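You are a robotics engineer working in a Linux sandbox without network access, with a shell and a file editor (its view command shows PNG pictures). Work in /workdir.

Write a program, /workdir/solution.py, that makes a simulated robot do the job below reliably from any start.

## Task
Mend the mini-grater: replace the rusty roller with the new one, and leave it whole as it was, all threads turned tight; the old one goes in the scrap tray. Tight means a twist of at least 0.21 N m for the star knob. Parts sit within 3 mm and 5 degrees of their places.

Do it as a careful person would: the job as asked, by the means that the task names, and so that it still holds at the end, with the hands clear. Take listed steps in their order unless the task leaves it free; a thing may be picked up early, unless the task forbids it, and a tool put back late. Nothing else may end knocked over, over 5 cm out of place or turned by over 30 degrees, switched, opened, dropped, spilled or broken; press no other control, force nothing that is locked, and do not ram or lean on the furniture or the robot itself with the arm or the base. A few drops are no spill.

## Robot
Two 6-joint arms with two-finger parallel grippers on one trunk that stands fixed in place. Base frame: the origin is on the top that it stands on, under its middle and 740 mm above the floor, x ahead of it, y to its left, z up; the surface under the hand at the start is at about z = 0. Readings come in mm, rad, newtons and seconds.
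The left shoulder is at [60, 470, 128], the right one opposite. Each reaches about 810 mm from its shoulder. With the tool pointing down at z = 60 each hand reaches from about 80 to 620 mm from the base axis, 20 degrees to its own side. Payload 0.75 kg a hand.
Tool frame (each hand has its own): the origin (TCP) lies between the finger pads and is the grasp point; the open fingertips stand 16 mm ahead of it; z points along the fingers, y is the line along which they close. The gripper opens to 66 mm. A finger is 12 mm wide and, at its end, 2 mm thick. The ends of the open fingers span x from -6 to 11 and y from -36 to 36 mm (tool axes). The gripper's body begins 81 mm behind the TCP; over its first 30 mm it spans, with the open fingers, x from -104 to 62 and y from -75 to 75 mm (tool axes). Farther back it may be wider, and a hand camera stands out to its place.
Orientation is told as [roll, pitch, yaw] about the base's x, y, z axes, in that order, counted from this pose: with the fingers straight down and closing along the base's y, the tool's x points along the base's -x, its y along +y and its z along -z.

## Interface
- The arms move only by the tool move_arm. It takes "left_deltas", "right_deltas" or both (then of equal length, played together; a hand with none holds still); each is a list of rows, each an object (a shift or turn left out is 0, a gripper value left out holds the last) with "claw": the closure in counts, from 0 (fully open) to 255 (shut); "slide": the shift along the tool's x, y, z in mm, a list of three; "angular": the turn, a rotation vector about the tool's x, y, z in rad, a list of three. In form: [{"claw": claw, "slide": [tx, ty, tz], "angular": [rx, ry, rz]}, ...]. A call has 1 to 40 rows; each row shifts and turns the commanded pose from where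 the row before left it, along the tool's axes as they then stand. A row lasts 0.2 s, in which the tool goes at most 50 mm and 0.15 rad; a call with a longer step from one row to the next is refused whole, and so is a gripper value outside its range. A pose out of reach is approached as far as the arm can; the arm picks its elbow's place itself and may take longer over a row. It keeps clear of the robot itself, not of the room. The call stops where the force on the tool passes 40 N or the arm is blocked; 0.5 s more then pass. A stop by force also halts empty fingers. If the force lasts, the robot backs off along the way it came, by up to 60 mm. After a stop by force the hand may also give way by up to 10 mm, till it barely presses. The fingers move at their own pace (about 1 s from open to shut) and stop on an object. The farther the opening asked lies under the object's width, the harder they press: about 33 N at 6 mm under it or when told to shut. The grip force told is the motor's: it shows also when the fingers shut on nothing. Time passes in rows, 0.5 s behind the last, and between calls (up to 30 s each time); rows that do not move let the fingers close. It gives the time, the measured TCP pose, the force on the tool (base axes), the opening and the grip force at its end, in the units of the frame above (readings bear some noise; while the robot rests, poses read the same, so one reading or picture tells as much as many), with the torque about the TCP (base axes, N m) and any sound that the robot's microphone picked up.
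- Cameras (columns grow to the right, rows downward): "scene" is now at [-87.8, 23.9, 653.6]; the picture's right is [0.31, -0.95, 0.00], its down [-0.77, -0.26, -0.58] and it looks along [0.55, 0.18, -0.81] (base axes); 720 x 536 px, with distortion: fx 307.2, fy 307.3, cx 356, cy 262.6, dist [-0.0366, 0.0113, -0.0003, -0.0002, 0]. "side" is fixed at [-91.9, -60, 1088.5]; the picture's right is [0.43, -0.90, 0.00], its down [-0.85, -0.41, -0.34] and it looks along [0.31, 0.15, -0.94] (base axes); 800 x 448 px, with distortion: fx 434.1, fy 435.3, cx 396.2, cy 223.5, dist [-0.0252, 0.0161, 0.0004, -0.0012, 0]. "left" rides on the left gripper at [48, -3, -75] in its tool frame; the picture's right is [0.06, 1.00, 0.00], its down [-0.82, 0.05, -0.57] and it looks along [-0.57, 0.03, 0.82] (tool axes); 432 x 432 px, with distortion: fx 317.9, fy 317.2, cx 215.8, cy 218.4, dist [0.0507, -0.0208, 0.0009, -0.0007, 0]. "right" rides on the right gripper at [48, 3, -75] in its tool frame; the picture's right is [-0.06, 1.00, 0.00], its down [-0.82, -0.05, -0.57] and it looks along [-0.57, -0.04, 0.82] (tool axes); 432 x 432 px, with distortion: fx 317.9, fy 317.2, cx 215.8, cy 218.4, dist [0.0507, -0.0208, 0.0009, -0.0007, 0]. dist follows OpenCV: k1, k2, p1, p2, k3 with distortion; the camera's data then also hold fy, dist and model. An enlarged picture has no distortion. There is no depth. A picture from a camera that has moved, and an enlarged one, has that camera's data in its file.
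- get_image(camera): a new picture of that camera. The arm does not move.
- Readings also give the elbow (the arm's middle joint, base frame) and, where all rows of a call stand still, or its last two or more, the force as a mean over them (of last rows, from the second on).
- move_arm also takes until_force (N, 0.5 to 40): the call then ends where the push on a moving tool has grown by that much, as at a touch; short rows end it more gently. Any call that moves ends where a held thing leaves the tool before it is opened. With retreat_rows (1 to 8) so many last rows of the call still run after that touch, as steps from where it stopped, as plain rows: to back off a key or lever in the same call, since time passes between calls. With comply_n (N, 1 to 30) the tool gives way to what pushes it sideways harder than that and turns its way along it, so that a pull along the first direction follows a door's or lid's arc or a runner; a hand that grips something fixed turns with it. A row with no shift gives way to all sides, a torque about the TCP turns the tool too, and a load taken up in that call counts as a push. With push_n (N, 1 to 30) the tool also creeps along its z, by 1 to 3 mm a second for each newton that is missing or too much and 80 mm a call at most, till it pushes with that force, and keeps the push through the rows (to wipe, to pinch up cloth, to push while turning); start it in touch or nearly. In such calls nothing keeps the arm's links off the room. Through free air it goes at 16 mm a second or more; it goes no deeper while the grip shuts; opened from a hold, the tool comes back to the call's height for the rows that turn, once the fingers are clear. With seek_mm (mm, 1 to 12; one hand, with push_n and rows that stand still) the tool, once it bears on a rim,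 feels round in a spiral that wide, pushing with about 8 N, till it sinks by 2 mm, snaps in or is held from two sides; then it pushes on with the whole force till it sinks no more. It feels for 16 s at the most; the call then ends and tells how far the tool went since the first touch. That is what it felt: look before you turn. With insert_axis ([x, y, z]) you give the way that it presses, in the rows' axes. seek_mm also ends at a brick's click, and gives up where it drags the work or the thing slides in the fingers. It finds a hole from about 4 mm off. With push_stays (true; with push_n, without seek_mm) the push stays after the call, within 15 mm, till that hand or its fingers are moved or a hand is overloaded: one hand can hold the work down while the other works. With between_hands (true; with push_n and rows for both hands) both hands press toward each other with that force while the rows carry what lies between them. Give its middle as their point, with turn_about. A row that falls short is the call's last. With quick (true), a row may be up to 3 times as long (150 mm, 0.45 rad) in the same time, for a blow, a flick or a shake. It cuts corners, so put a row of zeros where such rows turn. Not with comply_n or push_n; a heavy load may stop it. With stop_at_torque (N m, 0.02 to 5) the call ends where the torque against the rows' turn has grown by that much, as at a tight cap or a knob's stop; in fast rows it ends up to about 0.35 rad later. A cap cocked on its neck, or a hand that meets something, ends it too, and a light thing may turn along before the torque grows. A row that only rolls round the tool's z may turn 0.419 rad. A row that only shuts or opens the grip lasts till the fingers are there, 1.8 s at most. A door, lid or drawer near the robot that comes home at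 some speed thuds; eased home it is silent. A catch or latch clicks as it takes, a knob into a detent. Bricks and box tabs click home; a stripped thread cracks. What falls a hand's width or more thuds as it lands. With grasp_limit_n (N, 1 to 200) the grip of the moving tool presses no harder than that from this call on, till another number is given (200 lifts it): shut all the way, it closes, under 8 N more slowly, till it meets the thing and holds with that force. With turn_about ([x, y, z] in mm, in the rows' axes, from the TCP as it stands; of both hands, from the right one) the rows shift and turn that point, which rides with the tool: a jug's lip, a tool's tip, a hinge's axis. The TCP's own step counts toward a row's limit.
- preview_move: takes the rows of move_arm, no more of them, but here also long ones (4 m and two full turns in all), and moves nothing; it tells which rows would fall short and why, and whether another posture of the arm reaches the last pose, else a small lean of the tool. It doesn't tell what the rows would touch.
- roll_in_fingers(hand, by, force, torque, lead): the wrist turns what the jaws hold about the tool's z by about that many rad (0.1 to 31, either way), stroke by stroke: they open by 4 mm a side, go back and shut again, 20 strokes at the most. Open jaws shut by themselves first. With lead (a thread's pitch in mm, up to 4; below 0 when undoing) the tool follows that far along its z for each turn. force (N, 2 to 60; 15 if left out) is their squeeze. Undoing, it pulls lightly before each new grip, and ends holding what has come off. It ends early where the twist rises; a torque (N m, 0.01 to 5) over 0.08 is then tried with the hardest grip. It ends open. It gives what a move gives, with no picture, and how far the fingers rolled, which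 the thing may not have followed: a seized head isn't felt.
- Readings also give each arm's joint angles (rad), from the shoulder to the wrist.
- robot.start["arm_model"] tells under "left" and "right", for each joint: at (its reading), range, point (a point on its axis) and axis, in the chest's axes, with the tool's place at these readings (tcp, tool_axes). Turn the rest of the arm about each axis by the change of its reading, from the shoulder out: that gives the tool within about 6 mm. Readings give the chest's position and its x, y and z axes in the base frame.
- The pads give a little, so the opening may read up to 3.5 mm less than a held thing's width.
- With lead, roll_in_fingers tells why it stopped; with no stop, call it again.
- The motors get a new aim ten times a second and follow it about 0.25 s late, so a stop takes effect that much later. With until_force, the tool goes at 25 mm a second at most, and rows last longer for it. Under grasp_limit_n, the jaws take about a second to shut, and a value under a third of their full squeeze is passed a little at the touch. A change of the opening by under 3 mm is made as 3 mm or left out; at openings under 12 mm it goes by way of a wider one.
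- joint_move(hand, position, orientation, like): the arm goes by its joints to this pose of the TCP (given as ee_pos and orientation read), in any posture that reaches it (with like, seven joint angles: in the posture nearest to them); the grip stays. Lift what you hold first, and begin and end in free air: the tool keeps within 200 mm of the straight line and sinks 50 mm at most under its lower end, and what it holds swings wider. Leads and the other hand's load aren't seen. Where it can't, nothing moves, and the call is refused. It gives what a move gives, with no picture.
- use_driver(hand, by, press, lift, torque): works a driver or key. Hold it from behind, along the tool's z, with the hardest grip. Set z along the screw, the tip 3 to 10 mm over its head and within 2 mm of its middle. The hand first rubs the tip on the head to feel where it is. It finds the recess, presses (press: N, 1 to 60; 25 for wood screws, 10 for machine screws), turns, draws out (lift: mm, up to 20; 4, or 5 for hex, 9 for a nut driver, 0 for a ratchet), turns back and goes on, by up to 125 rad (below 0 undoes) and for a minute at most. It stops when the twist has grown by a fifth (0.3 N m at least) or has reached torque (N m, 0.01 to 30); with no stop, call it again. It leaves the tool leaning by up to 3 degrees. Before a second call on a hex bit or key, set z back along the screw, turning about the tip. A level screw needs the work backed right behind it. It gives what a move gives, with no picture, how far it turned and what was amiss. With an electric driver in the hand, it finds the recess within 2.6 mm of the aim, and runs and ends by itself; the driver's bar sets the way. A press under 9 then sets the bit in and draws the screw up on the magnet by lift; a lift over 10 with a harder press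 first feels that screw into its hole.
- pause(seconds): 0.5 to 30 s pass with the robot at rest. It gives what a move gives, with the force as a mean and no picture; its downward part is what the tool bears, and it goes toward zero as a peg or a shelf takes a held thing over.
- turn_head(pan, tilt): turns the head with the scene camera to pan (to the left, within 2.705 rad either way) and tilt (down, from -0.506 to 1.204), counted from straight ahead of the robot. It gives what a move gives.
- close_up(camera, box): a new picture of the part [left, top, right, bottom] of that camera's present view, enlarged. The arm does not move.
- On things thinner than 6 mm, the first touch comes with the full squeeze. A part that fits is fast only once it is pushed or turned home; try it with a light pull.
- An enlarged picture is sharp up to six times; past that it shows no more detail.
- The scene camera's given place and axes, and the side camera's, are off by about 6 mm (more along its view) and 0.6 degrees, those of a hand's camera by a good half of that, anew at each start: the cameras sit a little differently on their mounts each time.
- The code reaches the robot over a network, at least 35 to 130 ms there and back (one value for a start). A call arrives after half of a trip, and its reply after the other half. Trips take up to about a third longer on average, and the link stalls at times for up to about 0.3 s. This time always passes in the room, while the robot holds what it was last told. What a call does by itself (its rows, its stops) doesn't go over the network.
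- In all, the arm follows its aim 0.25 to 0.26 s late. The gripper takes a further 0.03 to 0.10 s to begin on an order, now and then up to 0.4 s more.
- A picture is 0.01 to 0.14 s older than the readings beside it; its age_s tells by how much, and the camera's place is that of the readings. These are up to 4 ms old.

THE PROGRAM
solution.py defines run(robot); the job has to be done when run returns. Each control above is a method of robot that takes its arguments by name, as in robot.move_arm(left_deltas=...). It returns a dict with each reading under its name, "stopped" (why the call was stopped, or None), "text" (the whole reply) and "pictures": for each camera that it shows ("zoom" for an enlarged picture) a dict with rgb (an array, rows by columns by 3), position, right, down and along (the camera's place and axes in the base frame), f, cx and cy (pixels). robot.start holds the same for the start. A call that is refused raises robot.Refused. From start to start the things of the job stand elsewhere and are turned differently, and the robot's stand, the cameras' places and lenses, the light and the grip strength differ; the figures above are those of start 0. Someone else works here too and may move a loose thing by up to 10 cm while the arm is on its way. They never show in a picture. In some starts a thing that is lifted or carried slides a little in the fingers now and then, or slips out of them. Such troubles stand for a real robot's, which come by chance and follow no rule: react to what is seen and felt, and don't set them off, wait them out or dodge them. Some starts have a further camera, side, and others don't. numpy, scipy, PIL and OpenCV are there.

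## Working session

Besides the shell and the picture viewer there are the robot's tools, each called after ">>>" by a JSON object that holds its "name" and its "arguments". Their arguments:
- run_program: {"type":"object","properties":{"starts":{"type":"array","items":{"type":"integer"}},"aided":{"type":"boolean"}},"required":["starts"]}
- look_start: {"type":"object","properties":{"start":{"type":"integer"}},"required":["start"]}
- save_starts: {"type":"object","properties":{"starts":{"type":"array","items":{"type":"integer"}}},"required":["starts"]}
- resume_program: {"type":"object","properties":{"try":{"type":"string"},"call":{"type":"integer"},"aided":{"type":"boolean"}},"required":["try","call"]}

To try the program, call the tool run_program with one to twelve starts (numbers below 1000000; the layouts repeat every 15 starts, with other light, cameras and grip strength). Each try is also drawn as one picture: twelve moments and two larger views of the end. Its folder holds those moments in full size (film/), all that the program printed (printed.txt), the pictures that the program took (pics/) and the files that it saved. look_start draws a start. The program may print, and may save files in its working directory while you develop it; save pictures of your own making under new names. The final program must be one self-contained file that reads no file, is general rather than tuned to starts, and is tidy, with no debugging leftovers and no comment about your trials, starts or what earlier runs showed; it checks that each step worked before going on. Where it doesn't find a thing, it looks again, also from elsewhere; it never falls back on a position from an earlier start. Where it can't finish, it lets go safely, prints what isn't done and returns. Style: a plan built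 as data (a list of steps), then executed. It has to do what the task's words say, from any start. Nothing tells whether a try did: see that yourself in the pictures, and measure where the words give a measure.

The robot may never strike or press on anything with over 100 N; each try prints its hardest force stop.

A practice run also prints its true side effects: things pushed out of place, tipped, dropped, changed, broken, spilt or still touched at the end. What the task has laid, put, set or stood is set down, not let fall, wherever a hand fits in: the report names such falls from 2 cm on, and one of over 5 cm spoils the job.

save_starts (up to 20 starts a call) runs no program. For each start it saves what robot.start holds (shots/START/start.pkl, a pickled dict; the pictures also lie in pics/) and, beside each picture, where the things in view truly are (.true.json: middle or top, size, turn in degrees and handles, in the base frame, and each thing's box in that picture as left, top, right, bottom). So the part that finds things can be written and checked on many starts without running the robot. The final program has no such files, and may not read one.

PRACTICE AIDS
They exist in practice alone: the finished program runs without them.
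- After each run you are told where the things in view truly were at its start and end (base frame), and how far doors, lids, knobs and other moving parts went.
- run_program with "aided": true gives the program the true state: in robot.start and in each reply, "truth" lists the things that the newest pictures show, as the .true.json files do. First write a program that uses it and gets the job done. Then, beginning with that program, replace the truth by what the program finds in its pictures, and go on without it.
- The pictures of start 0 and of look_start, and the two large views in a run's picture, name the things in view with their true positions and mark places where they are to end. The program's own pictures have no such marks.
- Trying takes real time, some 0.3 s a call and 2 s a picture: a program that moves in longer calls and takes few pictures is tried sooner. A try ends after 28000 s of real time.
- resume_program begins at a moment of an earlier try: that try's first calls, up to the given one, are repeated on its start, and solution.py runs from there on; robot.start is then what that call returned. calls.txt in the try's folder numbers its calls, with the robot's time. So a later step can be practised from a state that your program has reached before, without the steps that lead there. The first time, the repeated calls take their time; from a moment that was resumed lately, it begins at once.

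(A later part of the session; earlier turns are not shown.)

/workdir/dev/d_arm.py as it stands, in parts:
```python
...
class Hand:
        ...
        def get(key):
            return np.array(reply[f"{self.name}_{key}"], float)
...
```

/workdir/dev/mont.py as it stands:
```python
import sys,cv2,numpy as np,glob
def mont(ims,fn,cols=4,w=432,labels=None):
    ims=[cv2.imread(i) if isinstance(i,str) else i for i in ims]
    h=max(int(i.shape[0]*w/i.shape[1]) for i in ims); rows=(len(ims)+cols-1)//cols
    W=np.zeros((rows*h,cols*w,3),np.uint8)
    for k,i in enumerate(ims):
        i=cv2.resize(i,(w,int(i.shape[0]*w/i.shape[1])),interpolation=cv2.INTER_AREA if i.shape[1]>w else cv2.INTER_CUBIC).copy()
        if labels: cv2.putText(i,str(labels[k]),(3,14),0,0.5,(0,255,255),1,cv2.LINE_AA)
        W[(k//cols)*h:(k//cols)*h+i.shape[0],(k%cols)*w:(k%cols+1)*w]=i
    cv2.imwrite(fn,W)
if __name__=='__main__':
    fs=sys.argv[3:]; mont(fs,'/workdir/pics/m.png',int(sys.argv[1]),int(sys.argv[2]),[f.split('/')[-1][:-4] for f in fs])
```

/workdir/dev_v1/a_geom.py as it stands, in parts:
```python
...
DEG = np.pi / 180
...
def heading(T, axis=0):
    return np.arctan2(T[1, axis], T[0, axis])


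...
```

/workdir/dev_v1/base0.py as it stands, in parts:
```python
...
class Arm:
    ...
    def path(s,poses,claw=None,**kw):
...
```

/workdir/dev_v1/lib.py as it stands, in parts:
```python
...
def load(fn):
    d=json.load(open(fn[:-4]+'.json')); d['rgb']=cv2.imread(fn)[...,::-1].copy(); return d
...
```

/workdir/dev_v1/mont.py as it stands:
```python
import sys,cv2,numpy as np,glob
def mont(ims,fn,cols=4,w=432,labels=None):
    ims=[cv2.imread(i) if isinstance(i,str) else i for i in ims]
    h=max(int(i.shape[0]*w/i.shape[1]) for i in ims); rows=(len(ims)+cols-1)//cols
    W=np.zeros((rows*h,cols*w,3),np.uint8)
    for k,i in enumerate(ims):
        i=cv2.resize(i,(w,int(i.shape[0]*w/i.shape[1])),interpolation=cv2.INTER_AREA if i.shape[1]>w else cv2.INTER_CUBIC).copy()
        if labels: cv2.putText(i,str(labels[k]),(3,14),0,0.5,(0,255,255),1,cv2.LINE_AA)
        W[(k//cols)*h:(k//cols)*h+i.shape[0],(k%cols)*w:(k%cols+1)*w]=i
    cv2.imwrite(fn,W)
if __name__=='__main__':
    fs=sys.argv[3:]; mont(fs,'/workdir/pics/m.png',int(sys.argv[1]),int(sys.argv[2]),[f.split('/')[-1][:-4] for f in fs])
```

```bash
cd /workdir; for s in 1 2 3 4 6 7; do echo "--- $s"; grep -E "TROUBLE|GAVE|not in|not lined|stop:|drift" runs/036_start$s/printed.txt | grep -v torque | cut -c1-150 | uniq -c; done; grep -n -A14 -m1 "lay the rusty" runs/036_start3/printed.txt | cut -c1-200
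```

```text
--- 1
      1    drift [-0.1  -0.09  3.7  -0.35 -0.16 -0.01]
      1    drift [-0.5  -0.3   3.8  -0.44 -0.24 -0.08]
      1    drift [-0.4   0.3   3.7  -0.34 -0.16 -0.03]
      1    not in [ 1.32 -2.    6.23 -0.5  -0.31  0.03]
--- 2
      1    drift [ 1.23 -0.31  3.7  -0.38 -0.32  0.04]
      1    drift [ 0.6  -0.5   3.6  -0.39 -0.23  0.01]
      1    drift [-0.5  -0.1   3.9  -0.35 -0.05  0.01]
      1    drift [-0.4  -0.1   4.1  -0.27 -0.03  0.02]
--- 3
      1    drift [ 0.04  0.07  3.5  -0.38 -0.23 -0.02]
      1    drift [-0.3  -0.5   3.7  -0.36 -0.29 -0.12]
      1    drift [-0.3  -0.4   3.6  -0.27 -0.23 -0.11]
      1    drift [-0.49  0.64  3.7   0.36 -0.08  0.02]
      5 TROUBLE put in the new roller | no hand gets at the new roller
      1 GAVE UP put in the new roller
--- 4
      1    drift [ 0.29 -1.73  2.1  -0.55 -0.22 -0.03]
      1    drift [-0.7  -0.7   4.   -0.34  0.11  0.01]
      1    drift [-0.8  -0.2   3.7  -0.2   0.11 -0.01]
      1    drift [ 0.66  1.42  2.5   0.35 -0.27  0.06]
      1 TROUBLE put in the new roller | the new roller is not in the fingers
      1 TROUBLE put in the new roller | the new roller does not sit in its place
      1    not in [-0.12  1.2  10.62  1.05 -0.69 -0.36]
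      1 TROUBLE put on the left knob | the fingers missed the left knob
      1    stop: stopped in row 3 (left hand): the force on the tool passed its limit at 40 N (the readings are from after the stop); the commanded pose is no
      1 TROUBLE put on the left knob | the left arm was stopped: stopped in row 3 (left hand): the force on the tool passed its limit at 40 N (the readings ar
      3 TROUBLE put on the left knob | the fingers missed the left knob
      1 GAVE UP put on the left knob
--- 6
      1    drift [ 0.93 -0.32  4.1  -0.51 -0.25  0.09]
      1    drift [ 1.6  -1.3   3.6  -0.35 -0.31  0.02]
      1    drift [-0.2  -0.9   3.8  -0.35 -0.27 -0.13]
      1    drift [ 0.5  -0.8   3.5  -0.35 -0.17  0.01]
      1    drift [-0.13  0.4   3.7   0.37 -0.15 -0.01]
      1    drift [ 0.3   0.4   3.6   0.46 -0.18 -0.07]
      1    not in [ 0.34 -0.54  4.8   0.14  0.02  0.13]
      1    not in [ 1.11  2.44 18.39  0.75 -0.45  0.04]
      1    not in [-0.88  4.57  8.91  1.52 -0.3  -0.16]
      1    not in [ 1.55  2.82 17.46  0.69 -0.42 -0.18]
      1    drift [ 0.26 -1.5   2.5  -0.49 -0.23 -0.04]
--- 7
      1    drift [ 0.01 -0.98  3.6  -0.4  -0.41 -0.17]
      1    drift [ 0.6  -0.    3.6  -0.21 -0.36 -0.09]
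      1    drift [-0.35 -0.51  3.5   0.28 -0.06 -0.05]
      1    drift [ 0.44  1.53  1.3   0.34 -0.02 -0.07]
      1    drift [-1.5  -0.2   0.2  -0.02  0.43 -0.08]
97:== call 350 t 684.8 v 50 lay the rusty roller in the scrap tray
98-TROUBLE put in the new roller | no hand gets at the new roller
99-== call 350 t 684.8 v 50 trouble
100-   travel left [257.67 237.87 126.78] [300. 330. 280.]
101-   grater 0.92 [ 0.68 -0.28 -0.11  0.02  0.05  0.07]
102-   still tray 0.96 140 [ 3.35  2.67 -1.73  0.61  0.93  0.08]
103-   still roller rest 0.67 306 [ 0.8  -0.64 -0.85 -0.44  0.03 -0.05]
104-   still left knob 0.78 134 [ 2.23 -1.29 -0.78 -1.25  1.87 -0.06]
105-   still right knob 0.93 130 [ 2.98 -3.36 -3.83  0.74  1.46  0.19]
106-   still hopper 0.98 448 [ 0.31 -1.53 -0.58 -0.33 -0.31  0.1 ]
107-   still clamp 0.97 492 [ 1.22 -1.79 -0.47 -0.2  -0.09  0.11]
108-   still rusty roller 0.88 245 [ 0.21 -1.07  1.08 -1.77  0.04 -1.1 ]
109-   still new roller 0.0 0 [0. 0. 0. 0. 0. 0.]
110-TROUBLE put in the new roller | no hand gets at the new roller
111-== call 354 t 691.2 v 60 trouble
```

```bash
cd /workdir; sed -n '/lay the rusty/,$p' runs/036_start4/printed.txt | cut -c1-170 | head -120
```

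```text
== call 352 t 683.8 v 49 lay the rusty roller in the scrap tray
   travel left [256.88 199.15  79.41] [256.88 199.15  86.62] [300. 330. 280.]
   travel right [ 299.38 -330.81  279.95] [ 234.57 -343.97   80.22]
   sight new roller 0.87 172 0.73 [-4.29  5.96  1.51 -5.39 -0.61  8.96]
   lined up in 0 [-0.02  0.21  0.25 -0.27  0.03]
   at [ 0.41  0.19  1.43  0.02 -0.01 -0.01]
   draw -1.2,-0.4,3.8|-15 -0.6,-0.0,9.6|-14 0.4,0.9,19.6|0
TROUBLE put in the new roller | the new roller is not in the fingers
== call 363 t 699.8 v 50 trouble
   travel right [ 233.08 -334.55  115.78] [ 300. -330.  280.]
   grater 0.91 [ 0.26 -0.26 -0.16  0.04  0.06  0.06]
   still tray 0.98 140 [ 2.33 -0.23 -0.85  0.69  1.02 -0.11]
   still roller rest 0.84 251 [ 3.65  1.14 -1.19 -0.32  0.09 -0.71]
   still left knob 0.81 136 [ 0.94 -0.08 -0.81 -0.57  2.24 -0.28]
   still right knob 0.5 130 [ -8.35   6.34  -2.39  -4.38  -1.7  -11.43]
   find right knob [1.12 0.59] [  0.98   0.77 148.  ]
   still hopper 0.97 445 [ 0.19 -0.05 -3.35 -0.35 -0.27  0.11]
   still clamp 0.95 427 [-1.35  0.39 -2.74  0.1   0.22  0.17]
   still rusty roller 0.87 245 [-0.41 -0.96  0.77 -2.02  0.03 -1.59]
   still new roller 0.15 242 [-8.59 11.26 -2.69 -1.18  0.43 11.21]
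   find new roller [1.24 1.23 0.92 0.92] [  1.12   0.82 211.  ] [  1.11   0.81 213.  ]
   travel right [ 298.49 -329.71  278.78] [ 188.95 -308.98   78.93] [ 188.95 -308.98   75.89]
   sight new roller 0.82 184 0.77 [-0.55  1.44  2.1  -3.43 -1.95 -1.45]
   lined up in 0 [-0.54 -0.6   0.14 -0.08  0.11]
   at [ 0.53  0.58 -0.05 -0.14  0.09 -0.1 ]
   draw -0.5,-0.8,4.7|-14 -0.5,-0.9,9.9|-13 -0.4,-0.5,16.4|-13
   grip new roller 41.3 [0.79, 0.79] 167 [-0.31  0.24  0.16 -0.03  0.11  0.07]
   travel right [ 188.73 -307.37   57.86] [ 188.73 -307.37   84.14] [ 239.31 -177.03  150.5 ] [ 261.23 -120.55  150.79] [274.72 -85.79 124.79] [274.72 -85.79 121.53]
   bearings right [275.13 -85.5  120.41] 0.88 120 [-0.8  -0.57 -0.92  0.12  0.17  0.18]
   grip new roller 41.3 [0.67, 0.67] 165 [ 0.04  0.55 -0.02 -0.09 -0.52  0.48]
   lined up in 0 [-0.04 -0.84  0.26  0.07  0.26]
   bearings right [274.61 -84.26 106.6 ] 0.88 172 [-0.24  0.3   0.66 -0.26 -0.17  0.17]
   grip new roller 41.3 [0.72, 0.72] 166 [ 0.54 -0.3  -0.33  0.04  0.67 -0.19]
   cross 0.97 [-0.15 -0.01  0.11  0.07  0.1  -0.03] 0.0 0 [0. 0. 0. 0. 0. 0.]
   lined up in 9 [-0.33  0.07 -0.05 -0.03 -0.09]
   sink [ 0.57  0.54 -0.51  0.2   0.08  0.01] -1.8
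   grip new roller 41.3 [0.72, 0.72] 165 [-0.53  0.04  0.19 -0.01 -0.8   0.22]
   lower -0.5,1.1,4.7|0 -0.2,0.6,1.2|7 -0.0,1.0,0.3|5 0.2,1.7,0.0|14
   bearings right [275.09 -82.33 122.32] 0.84 295 [ 0.2   0.08 -0.17 -0.03 -0.03  0.  ]
   sight new roller 0.71 176 0.58 [ 0.59  2.55  0.71 -0.22 -0.03 -0.03]
TROUBLE put in the new roller | the new roller does not sit in its place
== call 420 t 755.2 v 75 trouble
   travel right [274.65 -82.08 169.23] [ 300. -330.  280.]
   grater 0.89 [ 0.08 -0.04 -0.09  0.02  0.04 -0.02]
   still tray 0.98 140 [ 2.35 -0.21 -0.83  0.69  1.   -0.12]
   still roller rest 0.88 305 [ 3.6   1.2  -1.08 -0.27  0.01 -0.61]
   still left knob 0.82 136 [ 0.95 -0.07 -0.78 -0.6   2.23 -0.24]
   still right knob 0.67 133 [-7.38  6.    0.28 -6.38 -4.34 -3.69]
   find right knob [1.09 0.6 ] [  1.02   0.8  158.  ]
   still hopper 0.96 445 [ 0.16 -0.02 -3.27 -0.35 -0.26  0.12]
   still clamp 0.95 427 [-1.34  0.39 -2.71  0.09  0.21  0.16]
   still rusty roller 0.86 245 [-0.43 -0.96  0.87 -2.02  0.03 -1.6 ]
   still new roller 0.82 194 [-0.56 -0.48  0.55 -0.1  -0.01 -0.24]
   travel right [ 299.89 -330.64  279.79] [275.52 -82.87 121.72] [275.52 -82.87 119.57]
   sight new roller 0.79 194 0.52 [-0.15 -1.51  0.68  0.86 -0.1   0.12]
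   lined up in 0 [-0.27 -0.54  0.08  0.03 -0.07]
   at [ 0.23  0.45 -0.85 -0.17  0.02  0.08]
   draw -0.8,-1.3,2.2|-13 -0.2,-0.2,8.0|-13 -0.7,-0.8,14.3|-12 -0.5,-0.2,20.2|-11
   grip new roller 41.0 [0.78, 0.78] 170 [-0.1   0.17  0.4  -0.01  1.75  0.25]
   travel right [275.08 -84.1  103.04] [275.18 -85.22 120.71]
   bearings right [274.32 -85.   117.79] 0.9 134 [ 0.19 -0.11  0.24  0.38  0.32 -0.17]
   grip new roller 41.0 [0.79, 0.79] 171 [-0.08 -0.03 -0.32  0.    0.14 -0.01]
   lined up in 1 [ 0.39 -0.2   0.17  0.    0.02]
   bearings right [275.17 -84.26 105.19] 0.84 146 [-0.16 -0.09 -0.01  0.14  0.19  0.14]
   grip new roller 41.0 [0.76, 0.76] 168 [-0.19  0.12  0.72 -0.02 -0.02 -0.05]
   cross 0.96 [-0.46  0.12  0.27  0.1   0.33  0.01] 0.92 13 [-0.22  0.03 -0.14 -0.03  0.   -0.01]
   lined up in 1 [ 0.25 -0.3   0.02 -0.12 -0.15]
   sink [ 0.14  1.09  1.05  0.25 -0.12  0.26] 5.6
   sink [ 0.24  1.09  1.15  0.25 -0.12  0.26] 5.6
   grip new roller 41.0 [0.73, 0.74] 180 [  0.23   0.05  -1.31  -0.15 -11.27   0.61]
   lower -0.1,1.1,10.6|0 -0.1,1.0,10.5|19
   not in [-0.12  1.2  10.62  1.05 -0.69 -0.36]
   draw -0.3,-0.3,3.3|-11 -0.3,-0.5,9.7|-13 -0.2,-0.0,15.1|-12
   grip new roller 41.0 [0.52, 0.82] 164 [ -0.07  -0.2   -1.34   0.15 -11.08  -0.22]
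   lined up in 0 [ 0.42 -0.26 -0.35  0.21  0.04]
   bearings right [274.96 -81.96 100.58] 0.87 168 [-0.1   0.32 -0.72  0.34  0.02  0.1 ]
   grip new roller 41.0 [0.69, 0.69] 163 [ 1.03 -0.32 -0.71  0.05  0.07 -0.02]
   cross 0.95 [ 0.34 -0.14 -1.05 -0.06  0.09 -0.04] 0.91 11 [ 0.26  1.34  0.01  0.02  0.   -0.  ]
   lined up in 0 [ 0.22  0.09 -0.52  0.2  -0.11]
   sink [-0.32  0.16 -1.97  0.21 -0.09 -0.01] -2.6
   grip new roller 41.0 [0.76, 0.76] 163 [-0.61  0.16  0.42 -0.03  0.39  0.03]
   lower -0.3,0.5,3.0|3 0.0,0.6,-0.0|15 -0.0,0.5,-0.1|15 0.1,0.5,-0.1|23
   bearings right [275.56 -81.21 118.51] 0.85 332 [ 0.32 -0.16  0.4   0.05 -0.   -0.03]
   sight new roller 0.78 190 0.71 [ 0.03  0.94 -0.34  0.21 -3.06  0.44]
== call 479 t 813.5 v 102 put in the new roller
solution.py:1316: RuntimeWarning: invalid value encountered in arccos
  lean = np.arccos(-T[2, 2]) / DEG
   travel right [275.86 -81.3  118.96] [ 306.57 -103.64  128.64] [ 391.01 -165.09  129.43] [ 467.78 -220.95   65.67]
   sight clamp 0.97 341 0.25 [ 1.05  1.08 -0.41  0.12 -0.12 -0.14]
   lined up in 1 [-1.01  0.29  0.03  0.16  0.29]
   at [ 1.23 -0.17  1.29  0.05 -0.28 -0.29]
   draw -0.8,0.5,4.8|-8 -1.0,0.6,9.9|-11 -1.4,0.2,15.4|-11
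   grip clamp 55.4 [0.93, 0.93] 334 [-0.07  0.71 -0.98 -0.6   0.3   0.03]
   travel right [ 467.97 -219.59   45.91] [ 441.28 -200.61  109.05] [ 427.93 -191.12  123.55] [274.42 -82.   148.28]
   bearings right [274.29 -83.46 145.56] 0.8 337 [-0.72 -1.01 -0.6  -0.16 -0.16  0.25]
   grip clamp 55.4 [0.8, 0.8] 335 [ 0.17 -0.25  0.4   0.43  0.01  0.2 ]
   lined up in 0 [-0.21  0.23  0.45  0.    0.16]
   bearings right [274.75 -82.27 133.52] 0.72 295 [ 0.15  0.09  0.51  0.    0.12 -0.08]
   grip clamp 55.4 [0.81, 0.81] 332 [-0.59 -0.05  0.47  0.02 -0.22 -0.01]
   cross 0.87 [-0.2   0.12  0.23  0.02  0.15 -0.02] 0.98 193 [ 0.03  0.5   0.08  0.3  -0.4  -0.02]
   lined up in 0 [-0.32  0.2   0.35  0.25  0.25]
   sink [ 0.26 -0.19 -2.28 -0.6  -0.27 -0.38] -3.2
   grip clamp 55.4 [0.82, 0.82] 329 [-0.38 -0.2  -0.25  0.25 -0.3  -0.1 ]
   lower -0.2,0.6,14.9|0 -0.1,0.5,10.9|4 0.1,0.4,2.3|4 0.1,0.5,0.0|7 0.2,0.4,-0.3|19
   bearings right [275.09 -80.98 134.62] 0.8 359 [-0.07 -1.03 -0.82  0.25 -0.12  0.15]
   sight clamp 0.91 311 0.47 [-0.09 -0.06 -0.87  0.21  0.81  0.14]
== call 512 t 853.1 v 112 put on the clamp
   travel right [275.09 -81.9  133.81] [ 303.45 -163.01  137.2 ] [ 361.54 -329.09  119.64] [ 361.54 -329.09  116.64]
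   sight hopper 0.96 286 0.5 [ 0.57  1.18 -0.15  0.21 -0.15  0.04]
   lined up in 0 [ 0.   -0.48 -0.1   0.07  0.1 ]
   at [-0.05  0.44 -0.44  0.06  0.01 -0.1 ]
   draw 0.3,0.4,3.7|-11 -0.3,0.3,9.9|-11 -0.1,0.5,15.6|-12
   grip hopper 51.5 [0.81, 0.82] 310 [ 0.33 -0.24  0.01  0.11 -0.34  0.22]
   travel right [ 361.78 -327.14   94.83] [ 346.45 -283.75  164.34] [ 343.9  -276.51  171.15] [ 313.24 -189.73  185.43] [274.92 -81.25 197.48]
   bearings right [275.31 -81.79 196.38] 0.72 410 [-0.2  -0.35 -0.6  -0.11 -0.63  0.03]
   grip hopper 51.5 [0.84, 0.85] 309 [-1.25  0.22  2.93 -0.12  0.18  0.05]
   lined up in 1 [-0.49  0.26  0.04 -0.16 -0.03]
   bearings right [274.98 -84.25 184.89] 0.67 351 [-0.31  0.29 -0.85  0.19 -0.37  0.01]
   grip hopper 51.5 [0.82, 0.82] 309 [ 1.5   0.44  0.59 -0.11  0.15  0.02]
   cross 0.85 [-0.37  0.11  0.12 -0.47  0.33 -0.22] 0.94 208 [ 0.32 -0.67  0.87  0.53 -0.12  0.02]
```

```bash
cd /workdir; sed -n '/t 853.1/,$p' runs/036_start4/printed.txt | cut -c1-170 | sed -n 12,75p; sed -n '/lay the rusty/,/put on the left knob/p' runs/036_start6/printed.txt | cut -c1-170 | grep -E "==|cross|sink|lower|not in|sight|grip"
```

```text
   bearings right [274.98 -84.25 184.89] 0.67 351 [-0.31  0.29 -0.85  0.19 -0.37  0.01]
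   grip hopper 51.5 [0.82, 0.82] 309 [ 1.5   0.44  0.59 -0.11  0.15  0.02]
   cross 0.85 [-0.37  0.11  0.12 -0.47  0.33 -0.22] 0.94 208 [ 0.32 -0.67  0.87  0.53 -0.12  0.02]
   lined up in 1 [ 0.29 -0.18 -0.1  -0.18 -0.16]
   sink [ 0.61 -0.14  3.65  0.37 -0.18  0.16] 4.4
   sink [ 0.75 -0.85 -4.13 -0.53  0.24  0.19] 2.2
   grip hopper 51.5 [0.86, 0.86] 308 [-0.81 -0.2   0.84 -0.05  0.38  0.1 ]
   lower 0.5,0.1,3.3|0 -0.1,0.1,-0.7|7 -0.1,-0.0,-0.7|12 -0.1,-0.1,-0.7|19
   bearings right [275.28 -81.34 196.07] 0.69 367 [ 0.43  0.4   0.1   0.11  0.09 -0.27]
   sight hopper 0.82 264 0.5 [ 0.19  0.8  -0.82  0.15 -0.02  0.17]
== call 547 t 892.5 v 122 put on the hopper
   travel right [275.82 -80.96 196.37] [ 300. -330.  280.]
   travel left [299.49 329.73 278.52] [357.9   75.6   67.86]
   sight left knob 0.78 63 0.58 [-22.12  -2.03   0.85   1.26   0.16   3.17]
   lined up in 0 [-0.28 -0.56 -0.02  0.11 -0.  ]
   lined up in 1 [ 0.03 -0.15 -0.2  -0.07 -0.01]
   lined up in 1 [ 0.25 -0.29 -0.12  0.   -0.  ]
   at [-0.55  0.72 -2.66  0.37  0.18  0.01]
TROUBLE put on the left knob | the fingers missed the left knob
== call 562 t 910.1 v 123 trouble
   travel left [333.72  75.04  75.3 ] [300. 330. 280.]
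   grater 0.87 [-0.02  0.36  0.09 -0.1  -0.02 -0.17]
   still tray 0.98 140 [ 2.29 -0.23 -0.63  0.64  0.96 -0.23]
   still roller rest 0.88 305 [ 3.6   1.29 -1.   -0.24  0.1  -0.66]
   still left knob 0.08 129 [ -6.07   1.76  -0.89  -0.24  -0.69 -16.71]
   find left knob [1.2  1.19] [  1.15   0.87 129.  ] [  1.15   0.87 130.  ]
   still right knob 0.55 129 [-2.81  2.73 -3.61 -2.75 -2.09 -3.77]
   find right knob [1.08 0.64] [  0.99   0.77 159.  ]
   still rusty roller 0.88 245 [-0.36 -0.88  0.82 -2.01  0.03 -1.61]
   travel left [299.49 330.64 279.85] [283.33  70.49  98.86] [283.33  70.49  66.2 ]
   sight left knob 0.86 122 0.46 [-1.12 -0.6   1.78  0.63 -0.84  1.18]
   lined up in 1 [-0.31  0.07  0.11 -0.31 -0.29]
   lined up in 3 [ 0.05 -1.11  0.2   0.05 -0.28]
   stop: stopped in row 3 (left hand): the force on the tool passed its limit at 40 N (the readings are from after the stop); the commanded pose is now the measured one
TROUBLE put on the left knob | the left arm was stopped: stopped in row 3 (left hand): the force on the tool passed its limit at 40 N (the readings are from after the sto
== call 587 t 934.5 v 136 trouble
   travel left [284.98  70.29  99.34] [300. 330. 280.]
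   grater 0.88 [ 0.08 -0.62 -0.03  0.2  -0.01  0.33]
   still tray 0.98 140 [ 2.41 -0.24 -0.83  0.7   0.93 -0.2 ]
   still roller rest 0.87 305 [ 3.6   1.21 -0.97 -0.22  0.13 -0.66]
   still left knob 0.86 130 [ 1.03  0.54 -1.5  -0.48  2.13 -1.02]
   still right knob 0.68 133 [-7.82  5.99  1.45 -6.72 -5.13 -4.62]
   find right knob [1.07 0.61] [  1.     0.79 157.  ]
   still rusty roller 0.87 245 [-0.39 -0.99  0.88 -2.01  0.02 -1.6 ]
   travel left [298.69 330.56 280.25] [282.21  69.89  98.84] [282.21  69.89  67.97]
   sight left knob 0.86 119 0.5 [-0.13 -0.2  -0.11  0.4  -0.33 -0.05]
   lined up in 2 [-0.26 -0.69  0.16 -0.32 -0.22]
   lined up in 6 [-0.9  -0.84  0.18  0.29 -0.55]
   lined up in 1 [-0.19 -0.54  0.22 -0.72  0.17]
   at [ 1.96 -2.36 17.92 -2.15 -0.41 -0.19]
TROUBLE put on the left knob | the fingers missed the left knob
== call 616 t 964.1 v 146 trouble
   travel left [278.3   65.73  96.35] [300. 330. 280.]
   grater 0.87 [ 0.04 -0.15 -0.02  0.21  0.05 -0.04]
   still tray 0.98 140 [ 2.34 -0.45 -0.72  0.67  0.93 -0.21]
   still roller rest 0.87 305 [ 3.59  1.06 -0.94 -0.22  0.11 -0.65]
   still left knob 0.87 130 [ 1.22  0.54 -1.37 -0.57  2.13 -0.98]
   still right knob 0.69 132 [-7.4   5.57  0.75 -6.86 -5.37 -4.63]
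   find right knob [1.09 0.6 ] [  0.96   0.75 155.  ]
   still rusty roller 0.88 242 [-0.37 -1.15  0.85 -2.02  0.04 -1.59]
   travel left [297.98 328.59 278.22] [282.09  69.69  98.82] [282.09  69.69  67.86]
   sight left knob 0.9 119 0.55 [ 0.21 -0.23  0.04  0.54 -0.56 -0.23]
   lined up in 1 [-0.88 -0.33  0.43 -0.45  0.06]
   lined up in 8 [-0.72 -1.19 -0.27  0.1  -0.55]
== call 362 t 690.8 v 50 lay the rusty roller in the scrap tray
   sight new roller 0.65 217 0.52 [-2.63  1.31  4.96  0.44 -0.88 -0.39]
   grip new roller 41.2 [0.6, 0.6] 174 [ 1.23  0.59 -0.23 -0.06  1.01  0.48]
   grip new roller 41.2 [0.73, 0.75] 175 [ 0.7  -0.13 -0.08  0.02 -0.1  -0.03]
   grip new roller 41.2 [0.73, 0.73] 177 [ 0.55 -0.37 -0.22  0.06 -3.06 -0.25]
   cross 0.97 [-0.24  0.14 -0.41  0.    0.31 -0.04] 0.0 0 [0. 0. 0. 0. 0. 0.]
   sink [-0.78  0.12 -3.05 -0.34  0.15 -0.21] -0.4
   grip new roller 41.2 [0.77, 0.77] 177 [ 0.22  0.08 -0.14 -0.   -0.23 -0.14]
   lower -0.6,-0.1,1.2|4 0.0,0.8,0.8|6 0.0,0.8,-0.1|16
   sight new roller 0.77 200 0.44 [-0.48  1.59  1.95 -2.15  2.15 -0.46]
== call 396 t 735.6 v 60 put in the new roller
   sight clamp 0.91 343 0.4 [ 0.77  0.86 -0.06  0.47 -0.    0.05]
   grip clamp 55.4 [0.97, 0.97] 330 [ 0.61 -0.12 -0.62 -0.04 -0.37  0.12]
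   grip clamp 55.4 [0.95, 0.95] 337 [-0.53  0.72  0.2  -0.53 -0.04 -0.17]
   grip clamp 55.4 [0.96, 0.96] 330 [ 0.46 -0.13 -0.13 -0.27  0.04 -0.1 ]
   cross 0.82 [-0.03  0.18 -0.67  0.03  0.19 -0.07] 0.99 152 [-0.76  0.24  0.47 -0.07  0.31 -0.24]
   sink [-0.38 -0.12 -3.1   0.01 -0.37 -0.17] -0.8
   grip clamp 55.4 [0.93, 0.93] 330 [-0.11 -1.12  0.86  0.58 -0.14 -0.08]
   lower 0.3,-0.8,11.9|5 0.3,-0.5,7.2|9 0.6,-0.6,4.7|16
   not in [ 0.34 -0.54  4.8   0.14  0.02  0.13]
   grip clamp 55.4 [0.96, 0.97] 331 [-0.01  0.23 -1.01 -0.28 -3.89 -0.14]
   grip clamp 55.4 [0.96, 0.96] 329 [-0.35 -0.13 -0.08 -0.03  0.04 -0.05]
   cross 0.81 [-0.03  0.15 -0.69  0.01  0.2  -0.07] 0.95 161 [-0.09  0.6   0.72 -0.25  0.16 -0.16]
   sink [-0.24  0.03 -0.36  0.01 -0.08  0.07] 2.3
   grip clamp 55.4 [0.94, 0.94] 330 [ 0.6  -0.15  1.64  0.29 -0.32 -0.04]
   lower -0.1,0.8,16.2|5 -0.3,0.1,8.2|5 -0.0,0.0,2.6|5 0.1,0.4,-1.4|6 0.1,0.5,-1.9|13 -0.0,0.5,-2.0|19
   sight clamp 0.87 324 0.38 [-0.6   0.31 -0.21 -0.26  2.18  0.23]
== call 458 t 797.3 v 75 put on the clamp
   sight hopper 0.91 295 0.5 [ 0.54 -2.1  -0.25 -0.17  0.31  0.18]
   grip hopper 51.5 [0.81, 0.81] 311 [-0.01  0.01 -0.01  0.29 -0.3   0.15]
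   grip hopper 51.5 [0.88, 0.88] 310 [ 0.68  0.31 -0.09 -0.19 -0.13 -0.05]
   grip hopper 51.5 [0.91, 0.91] 310 [-0.52  0.12 -1.04 -0.26  0.15  0.  ]
   cross 0.83 [ 0.04  0.2  -0.36 -0.25 -0.19 -0.21] 0.79 190 [-0.32  0.84  1.06  0.67 -0.3   0.1 ]
   sink [ 1.    2.14  5.39  0.75 -0.45  0.04] 6.5
   sink [ 1.11  2.44  5.39  0.75 -0.45  0.04] 11.7
   not in [ 1.11  2.44 18.39  0.75 -0.45  0.04]
   grip hopper 51.5 [0.89, 0.89] 311 [-1.57  0.37  1.94  0.41 -1.41  0.1 ]
   grip hopper 51.5 [0.89, 0.89] 311 [ 0.01  0.04 -0.29 -0.07  0.09  0.02]
   cross 0.81 [-0.2   0.38  0.12 -0.09 -0.19 -0.1 ] 0.79 192 [-0.1   0.72 -0.25  0.44 -0.28  0.01]
   sink [-0.43  1.29  2.14  0.72 -0.02 -0.11] 7.1
   sink [-0.12  2.39 -0.66  0.72 -0.02 -0.13] 5.9
   grip hopper 51.5 [0.88, 0.89] 312 [-4.45 -0.35 -0.36  0.78 -4.52  0.02]
   lower -1.6,0.3,13.8|5 -1.1,2.9,9.0|6
   not in [-0.88  4.57  8.91  1.52 -0.3  -0.16]
   grip hopper 51.5 [0.86, 0.86] 309 [-6.11 -0.06 -1.6   0.2  -7.07  0.27]
   grip hopper 51.5 [0.88, 0.88] 309 [ 0.28  0.25 -0.14 -0.35  0.02 -0.13]
   cross 0.83 [ 0.02  0.17 -0.38 -0.3  -0.16 -0.23] 0.93 200 [ 0.16  0.71  0.2   0.61  0.18 -0.02]
   sink [ 1.14  1.53  4.66  0.68 -0.42 -0.18] 4.1
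   sink [ 1.55  2.02  4.46  0.69 -0.42 -0.18] 5.4
   not in [ 1.55  2.82 17.46  0.69 -0.42 -0.18]
   grip hopper 51.5 [0.87, 0.87] 309 [-1.68 -0.44 -0.07  0.11 -1.08 -0.06]
   grip hopper 51.5 [0.86, 0.86] 309 [ 0.32 -0.29  0.04  0.11  0.09  0.  ]
   cross 0.79 [-0.27  0.4   0.15 -0.18 -0.17 -0.14] 0.93 202 [ 0.58  0.38 -0.4   0.38 -0.02 -0.17]
   sink [-0.4   1.32  0.61  0.48  0.07 -0.11] 4.4
   grip hopper 51.5 [0.82, 0.82] 307 [-2.32 -0.03 -1.27 -0.08 -2.79 -0.13]
   lower 1.2,0.1,10.0|0 1.2,-0.1,5.4|4 1.5,0.1,0.7|8 1.2,0.1,0.7|7 1.3,0.0,0.4|19
   sight hopper 0.83 328 0.5 [ 0.49 -0.6  -0.11 -0.25  0.02  0.01]
== call 543 t 887.4 v 98 put on the hopper
   sight left knob 0.92 119 0.78 [-0.48 -1.3   0.13  0.29  0.43 -0.41]
   grip left knob 31.7 [0.77, 0.77] 119 [ 1.05  0.22 -0.99 -0.23  0.19 -0.29]
   grip left knob 30.8 [0.81, 0.8] 115 [ -0.15  -0.31   0.21  -0.34   0.16 -12.71]
   grip left knob 30.8 [0.83, 0.83] 115 [ 0.54 -0.05  0.06  0.31  1.12 -0.32]
   cross 0.92 [ 0.06  0.4  -0.27 -0.07 -0.12 -0.13] 0.0 0 [0. 0. 0. 0. 0. 0.]
   sink [-0.19 -0.25 -0.98 -0.05 -0.08  0.03] 1.6
   grip left knob 30.8 [0.83, 0.82] 113 [-0.45  0.74  0.95 -0.12 -0.11  0.01]
   lower 1.4,-1.1,-0.3|13 1.4,-1.1,-0.3|18
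   sight left knob 0.9 122 0.49 [-0.79  0.08 -0.8   0.35 -0.68  0.87]
== call 580 t 927.1 v 108 put on the left knob
```

View /workdir/runs/036_start4/film.png

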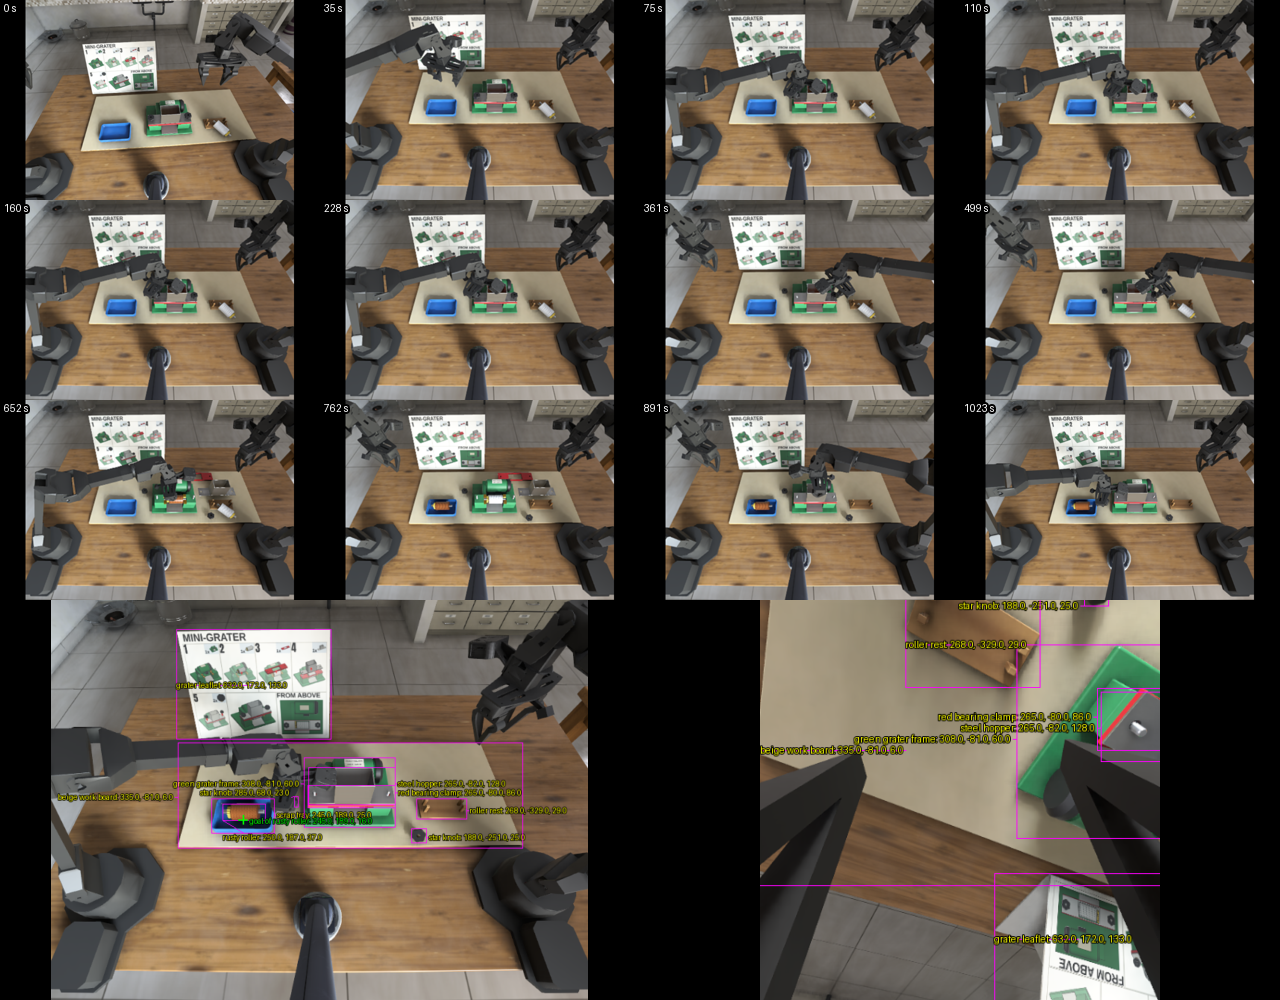

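```bash
cd /workdir; cat > dev/tr.py <<'E'
import sys,glob,pickle,numpy as np
d0=sys.argv[1]; last={}
for f in sorted(glob.glob(d0+'/v*.pkl')):
    d=pickle.load(open(f,'rb')); t=d['truth']
    if not t: continue
    t=t['things'] if isinstance(t,dict) else t
    for x in t:
        if 'centre' not in x or not any(k in x['name'] for k in sys.argv[2:]): continue
        s=np.r_[x['centre'],x['tilt']]; prev=last.setdefault(x['name'],[])
        if any(np.abs(s-p).max()<3.5 for p in prev[-(4 if 'knob' in x['name'] else 1):]): continue
        prev.append(s); print(f[-8:-4],'call',d['call'],d.get('h','head'),np.round(d['pose'][:3,3]) if 'pose' in d else '',x['name'],x['centre'],'yaw',x['yaw'],'tilt',x['tilt'])
E
python3 dev/tr.py runs/036_start4 knob "new roller"; sed -n '/calibrate the/,/take off the hopper/p' runs/036_start4/printed.txt | cut -c1-170 | grep -v -E "lined|drift"; sed -n 350,365p runs/036_start4/calls.txt | cut -c1-250
```

```text
v001 call 4 head  new roller [222.0, -342.0, 36.0] yaw 38.0 tilt 7
v001 call 4 head  star knob [265.0, 8.0, 104.0] yaw -90.0 tilt 0
v001 call 4 head  star knob [265.0, -168.0, 104.0] yaw -90.0 tilt 0
v029 call 146 left [274.   7. 140.] star knob [265.0, 9.0, 129.0] yaw 166.0 tilt 0
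v030 call 151 left [358.  75.  63.] star knob [349.0, 77.0, 51.0] yaw 166.0 tilt 0
v031 call 160 left [358.  75.  73.] star knob [348.0, 77.0, 23.0] yaw 166.0 tilt 0
v034 call 253 right [ 275. -170.  141.] new roller [219.0, -338.0, 35.0] yaw 49.0 tilt 6
v034 call 253 right [ 275. -170.  141.] star knob [265.0, -168.0, 129.0] yaw 134.0 tilt 0
v035 call 257 right [ 207. -262.   65.] star knob [197.0, -260.0, 52.0] yaw 135.0 tilt 1
v036 call 265 right [ 209. -261.   71.] star knob [197.0, -259.0, 23.0] yaw 134.0 tilt 0
v052 call 368 head  new roller [177.0, -308.0, 32.0] yaw 58.0 tilt 135
v052 call 368 head  star knob [188.0, -250.0, 25.0] yaw 118.0 tilt 43
v053 call 369 head  star knob [348.0, 78.0, 22.0] yaw 166.0 tilt 0
v067 call 391 right [ 189. -307.   58.] new roller [176.0, -308.0, 48.0] yaw 57.0 tilt 136
v068 call 397 right [275. -86. 120.] new roller [265.0, -81.0, 112.0] yaw -90.0 tilt 136
v070 call 400 right [275. -84. 107.] new roller [265.0, -79.0, 99.0] yaw -90.0 tilt 136
v073 call 413 right [275. -86.  92.] new roller [266.0, -81.0, 83.0] yaw -90.0 tilt 137
v074 call 421 right [275. -82. 122.] new roller [266.0, -79.0, 74.0] yaw -90.0 tilt 140
v089 call 447 right [275. -84. 103.] new roller [265.0, -79.0, 94.0] yaw -90.0 tilt 140
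v090 call 449 right [274. -85. 118.] new roller [265.0, -80.0, 109.0] yaw -90.0 tilt 140
v092 call 453 right [275. -84. 105.] new roller [265.0, -79.0, 96.0] yaw -90.0 tilt 139
v095 call 459 right [275. -84.  93.] new roller [265.0, -79.0, 85.0] yaw -90.0 tilt 140
v096 call 466 right [275. -83. 107.] new roller [265.0, -79.0, 100.0] yaw -90.0 tilt 141
v097 call 468 right [275. -82. 101.] new roller [265.0, -79.0, 94.0] yaw -90.0 tilt 143
v100 call 472 right [274. -82.  87.] new roller [265.0, -80.0, 81.0] yaw -90.0 tilt 143
v101 call 480 right [276. -81. 119.] new roller [265.0, -80.0, 74.0] yaw -90.0 tilt 146
v123 call 552 left [359.  78.  66.] star knob [318.0, 75.0, 23.0] yaw 169.0 tilt 3
v124 call 563 head  star knob [272.0, 72.0, 23.0] yaw 171.0 tilt 0
v167 call 675 head  star knob [285.0, 68.0, 23.0] yaw -172.0 tilt 0
v167 call 675 head  star knob [188.0, -251.0, 25.0] yaw 119.0 tilt 43
== call 43 t 61.0 v 26 calibrate the arms on the grater
   travel right [ 274.71 -182.83  199.33] [ 300. -330.  280.]
   travel left [300.22 329.68 281.46] [274.7   6.1 143. ]
   bearings left [275.53   7.69 138.72] 0.91 530 [ 0.29  0.81 -0.42 -0.32  0.4  -0.26]
   sight left knob 0.69 127 0.68 [ 0.48  0.28  0.31  2.27 -1.11  0.62]
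   draw -0.6,0.3,3.7|-10 -0.8,0.8,12.3|-10 -0.7,0.9,17.1|-8
   grip left knob 31.0 [0.65, 0.65] 114 [ -0.92   0.45  -0.54  -0.13   0.23 -15.25]
   travel left [273.73   6.7  139.72] [273.73   6.7  154.38] [303.59  31.5  137.1 ] [339.42  61.26  99.13] [357.34  76.15  64.17]
   grip left knob 31.0 [0.68, 0.68] 113 [ 0.08 -0.01  0.58  0.1   0.12  0.08]
   lower 0.1,0.4,3.2|6 0.4,0.2,-0.7|7 0.4,0.0,-0.8|10 0.6,-0.1,-0.9|20
   sight left knob 0.86 126 0.81 [-0.94  0.34 -0.36  0.48  0.9  -0.18]
== call 159 t 323.9 v 31 take off the left knob
   travel left [357.77  75.18  72.78] [300. 330. 280.]
   travel right [ 299.42 -329.7   279.85] [ 274.65 -169.9   143.  ]
   bearings right [ 273.83 -171.28  142.24] 0.9 527 [-0.89  0.57 -0.68  0.04 -0.    0.22]
   sight right knob 0.74 127 0.92 [-0.63 -0.18  0.09 -1.97  0.97  0.46]
   draw 0.0,0.3,4.7|-9 0.3,-0.0,10.6|-9 0.3,0.6,16.9|-7
   grip right knob 31.0 [0.78, 0.79] 112 [ 0.01  0.1  -0.64  0.41  1.24 17.34]
   travel right [ 274.98 -169.54  140.83] [ 274.98 -169.54  160.41] [ 218.71 -245.95   97.47] [ 207.45 -261.23   65.32]
   grip right knob 31.0 [0.78, 0.78] 112 [ 0.25  0.3   0.33 -0.36  0.41 -0.2 ]
   lower 0.1,-0.0,3.5|8 0.3,-0.3,0.3|10 0.3,-0.1,-0.4|22
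   sight right knob 0.86 127 0.84 [-0.62  0.48 -0.01 -0.84 -0.21  0.18]
== call 264 t 579.5 v 36 take off the right knob
   travel right [ 209.06 -261.14   70.64] [ 215.62 -243.22   95.58] [ 250.61 -147.62  196.08] [274.67 -81.9  196.01] [274.67 -81.9  193.  ]
   bearings right [275.02 -81.17 194.31] 0.77 677 [-0.42  0.18  1.34  0.15 -0.12 -0.19]
   at [ 0.11  0.3   0.13 -0.03 -0.08 -0.08]
   draw -0.4,-0.1,4.4|-10 0.0,-0.2,10.4|-10 -0.2,-0.3,15.6|-10 -0.2,-0.2,22.0|-10 -0.0,-0.5,28.2|-10
   grip hopper 51.5 [0.89, 0.89] 310 [ 0.26  0.7  -0.51 -0.37 -0.07  0.08]
   travel right [275.23 -82.89 185.09] [ 318.47 -206.6   186.28] [ 343.9  -279.37  172.49] [ 361.7  -330.3   107.42]
   grip hopper 51.5 [0.84, 0.84] 310 [ 0.55 -0.45  0.38  0.33  0.08  0.08]
   lower -0.1,0.5,3.9|6 0.1,0.3,2.1|13 -0.0,0.2,1.9|25
   sight hopper 0.96 284 0.5 [-0.3   0.56  0.5   0.02 -0.18  0.02]
== call 290 t 610.1 v 40 take off the hopper
350 681.3 s move_arm
351 682.2 s move_arm
352 683.8 s move_arm
353 683.9 s close_up
354 686.7 s move_arm
355 689.2 s move_arm
356 691.7 s move_arm
357 691.8 s close_up
358 693.1 s move_arm
359 694.9 s move_arm
360 696.3 s move_arm
361 697.3 s move_arm
362 698.5 s move_arm
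363 699.8 s move_arm
364 699.9 s close_up
365 701.3 s move_arm
```

```bash
cd /workdir; python3 dev/mont.py 3 640 runs/036_start4/v{050,051,123,124,137,147}.jpg; cat > dev/t12.py <<'E'
import sys; sys.path.insert(0,'/workdir/dev')
from lib import *
for k in (123,136,146):
    d=pickle.load(open(f'runs/036_start4/v{k}.pkl','rb'))
    if 'pose' in d: print(k,d['pose'][:3,3],'tool x heading',heading(d['pose'])/DEG)
E
python3 dev/t12.py
```

```text
123 [358.69  78.35  66.43] tool x heading 135.88484994996097
136 [283.63  68.71  66.66] tool x heading 80.53017429792139
146 [282.21  68.21  68.28] tool x heading 81.84782719117804
```

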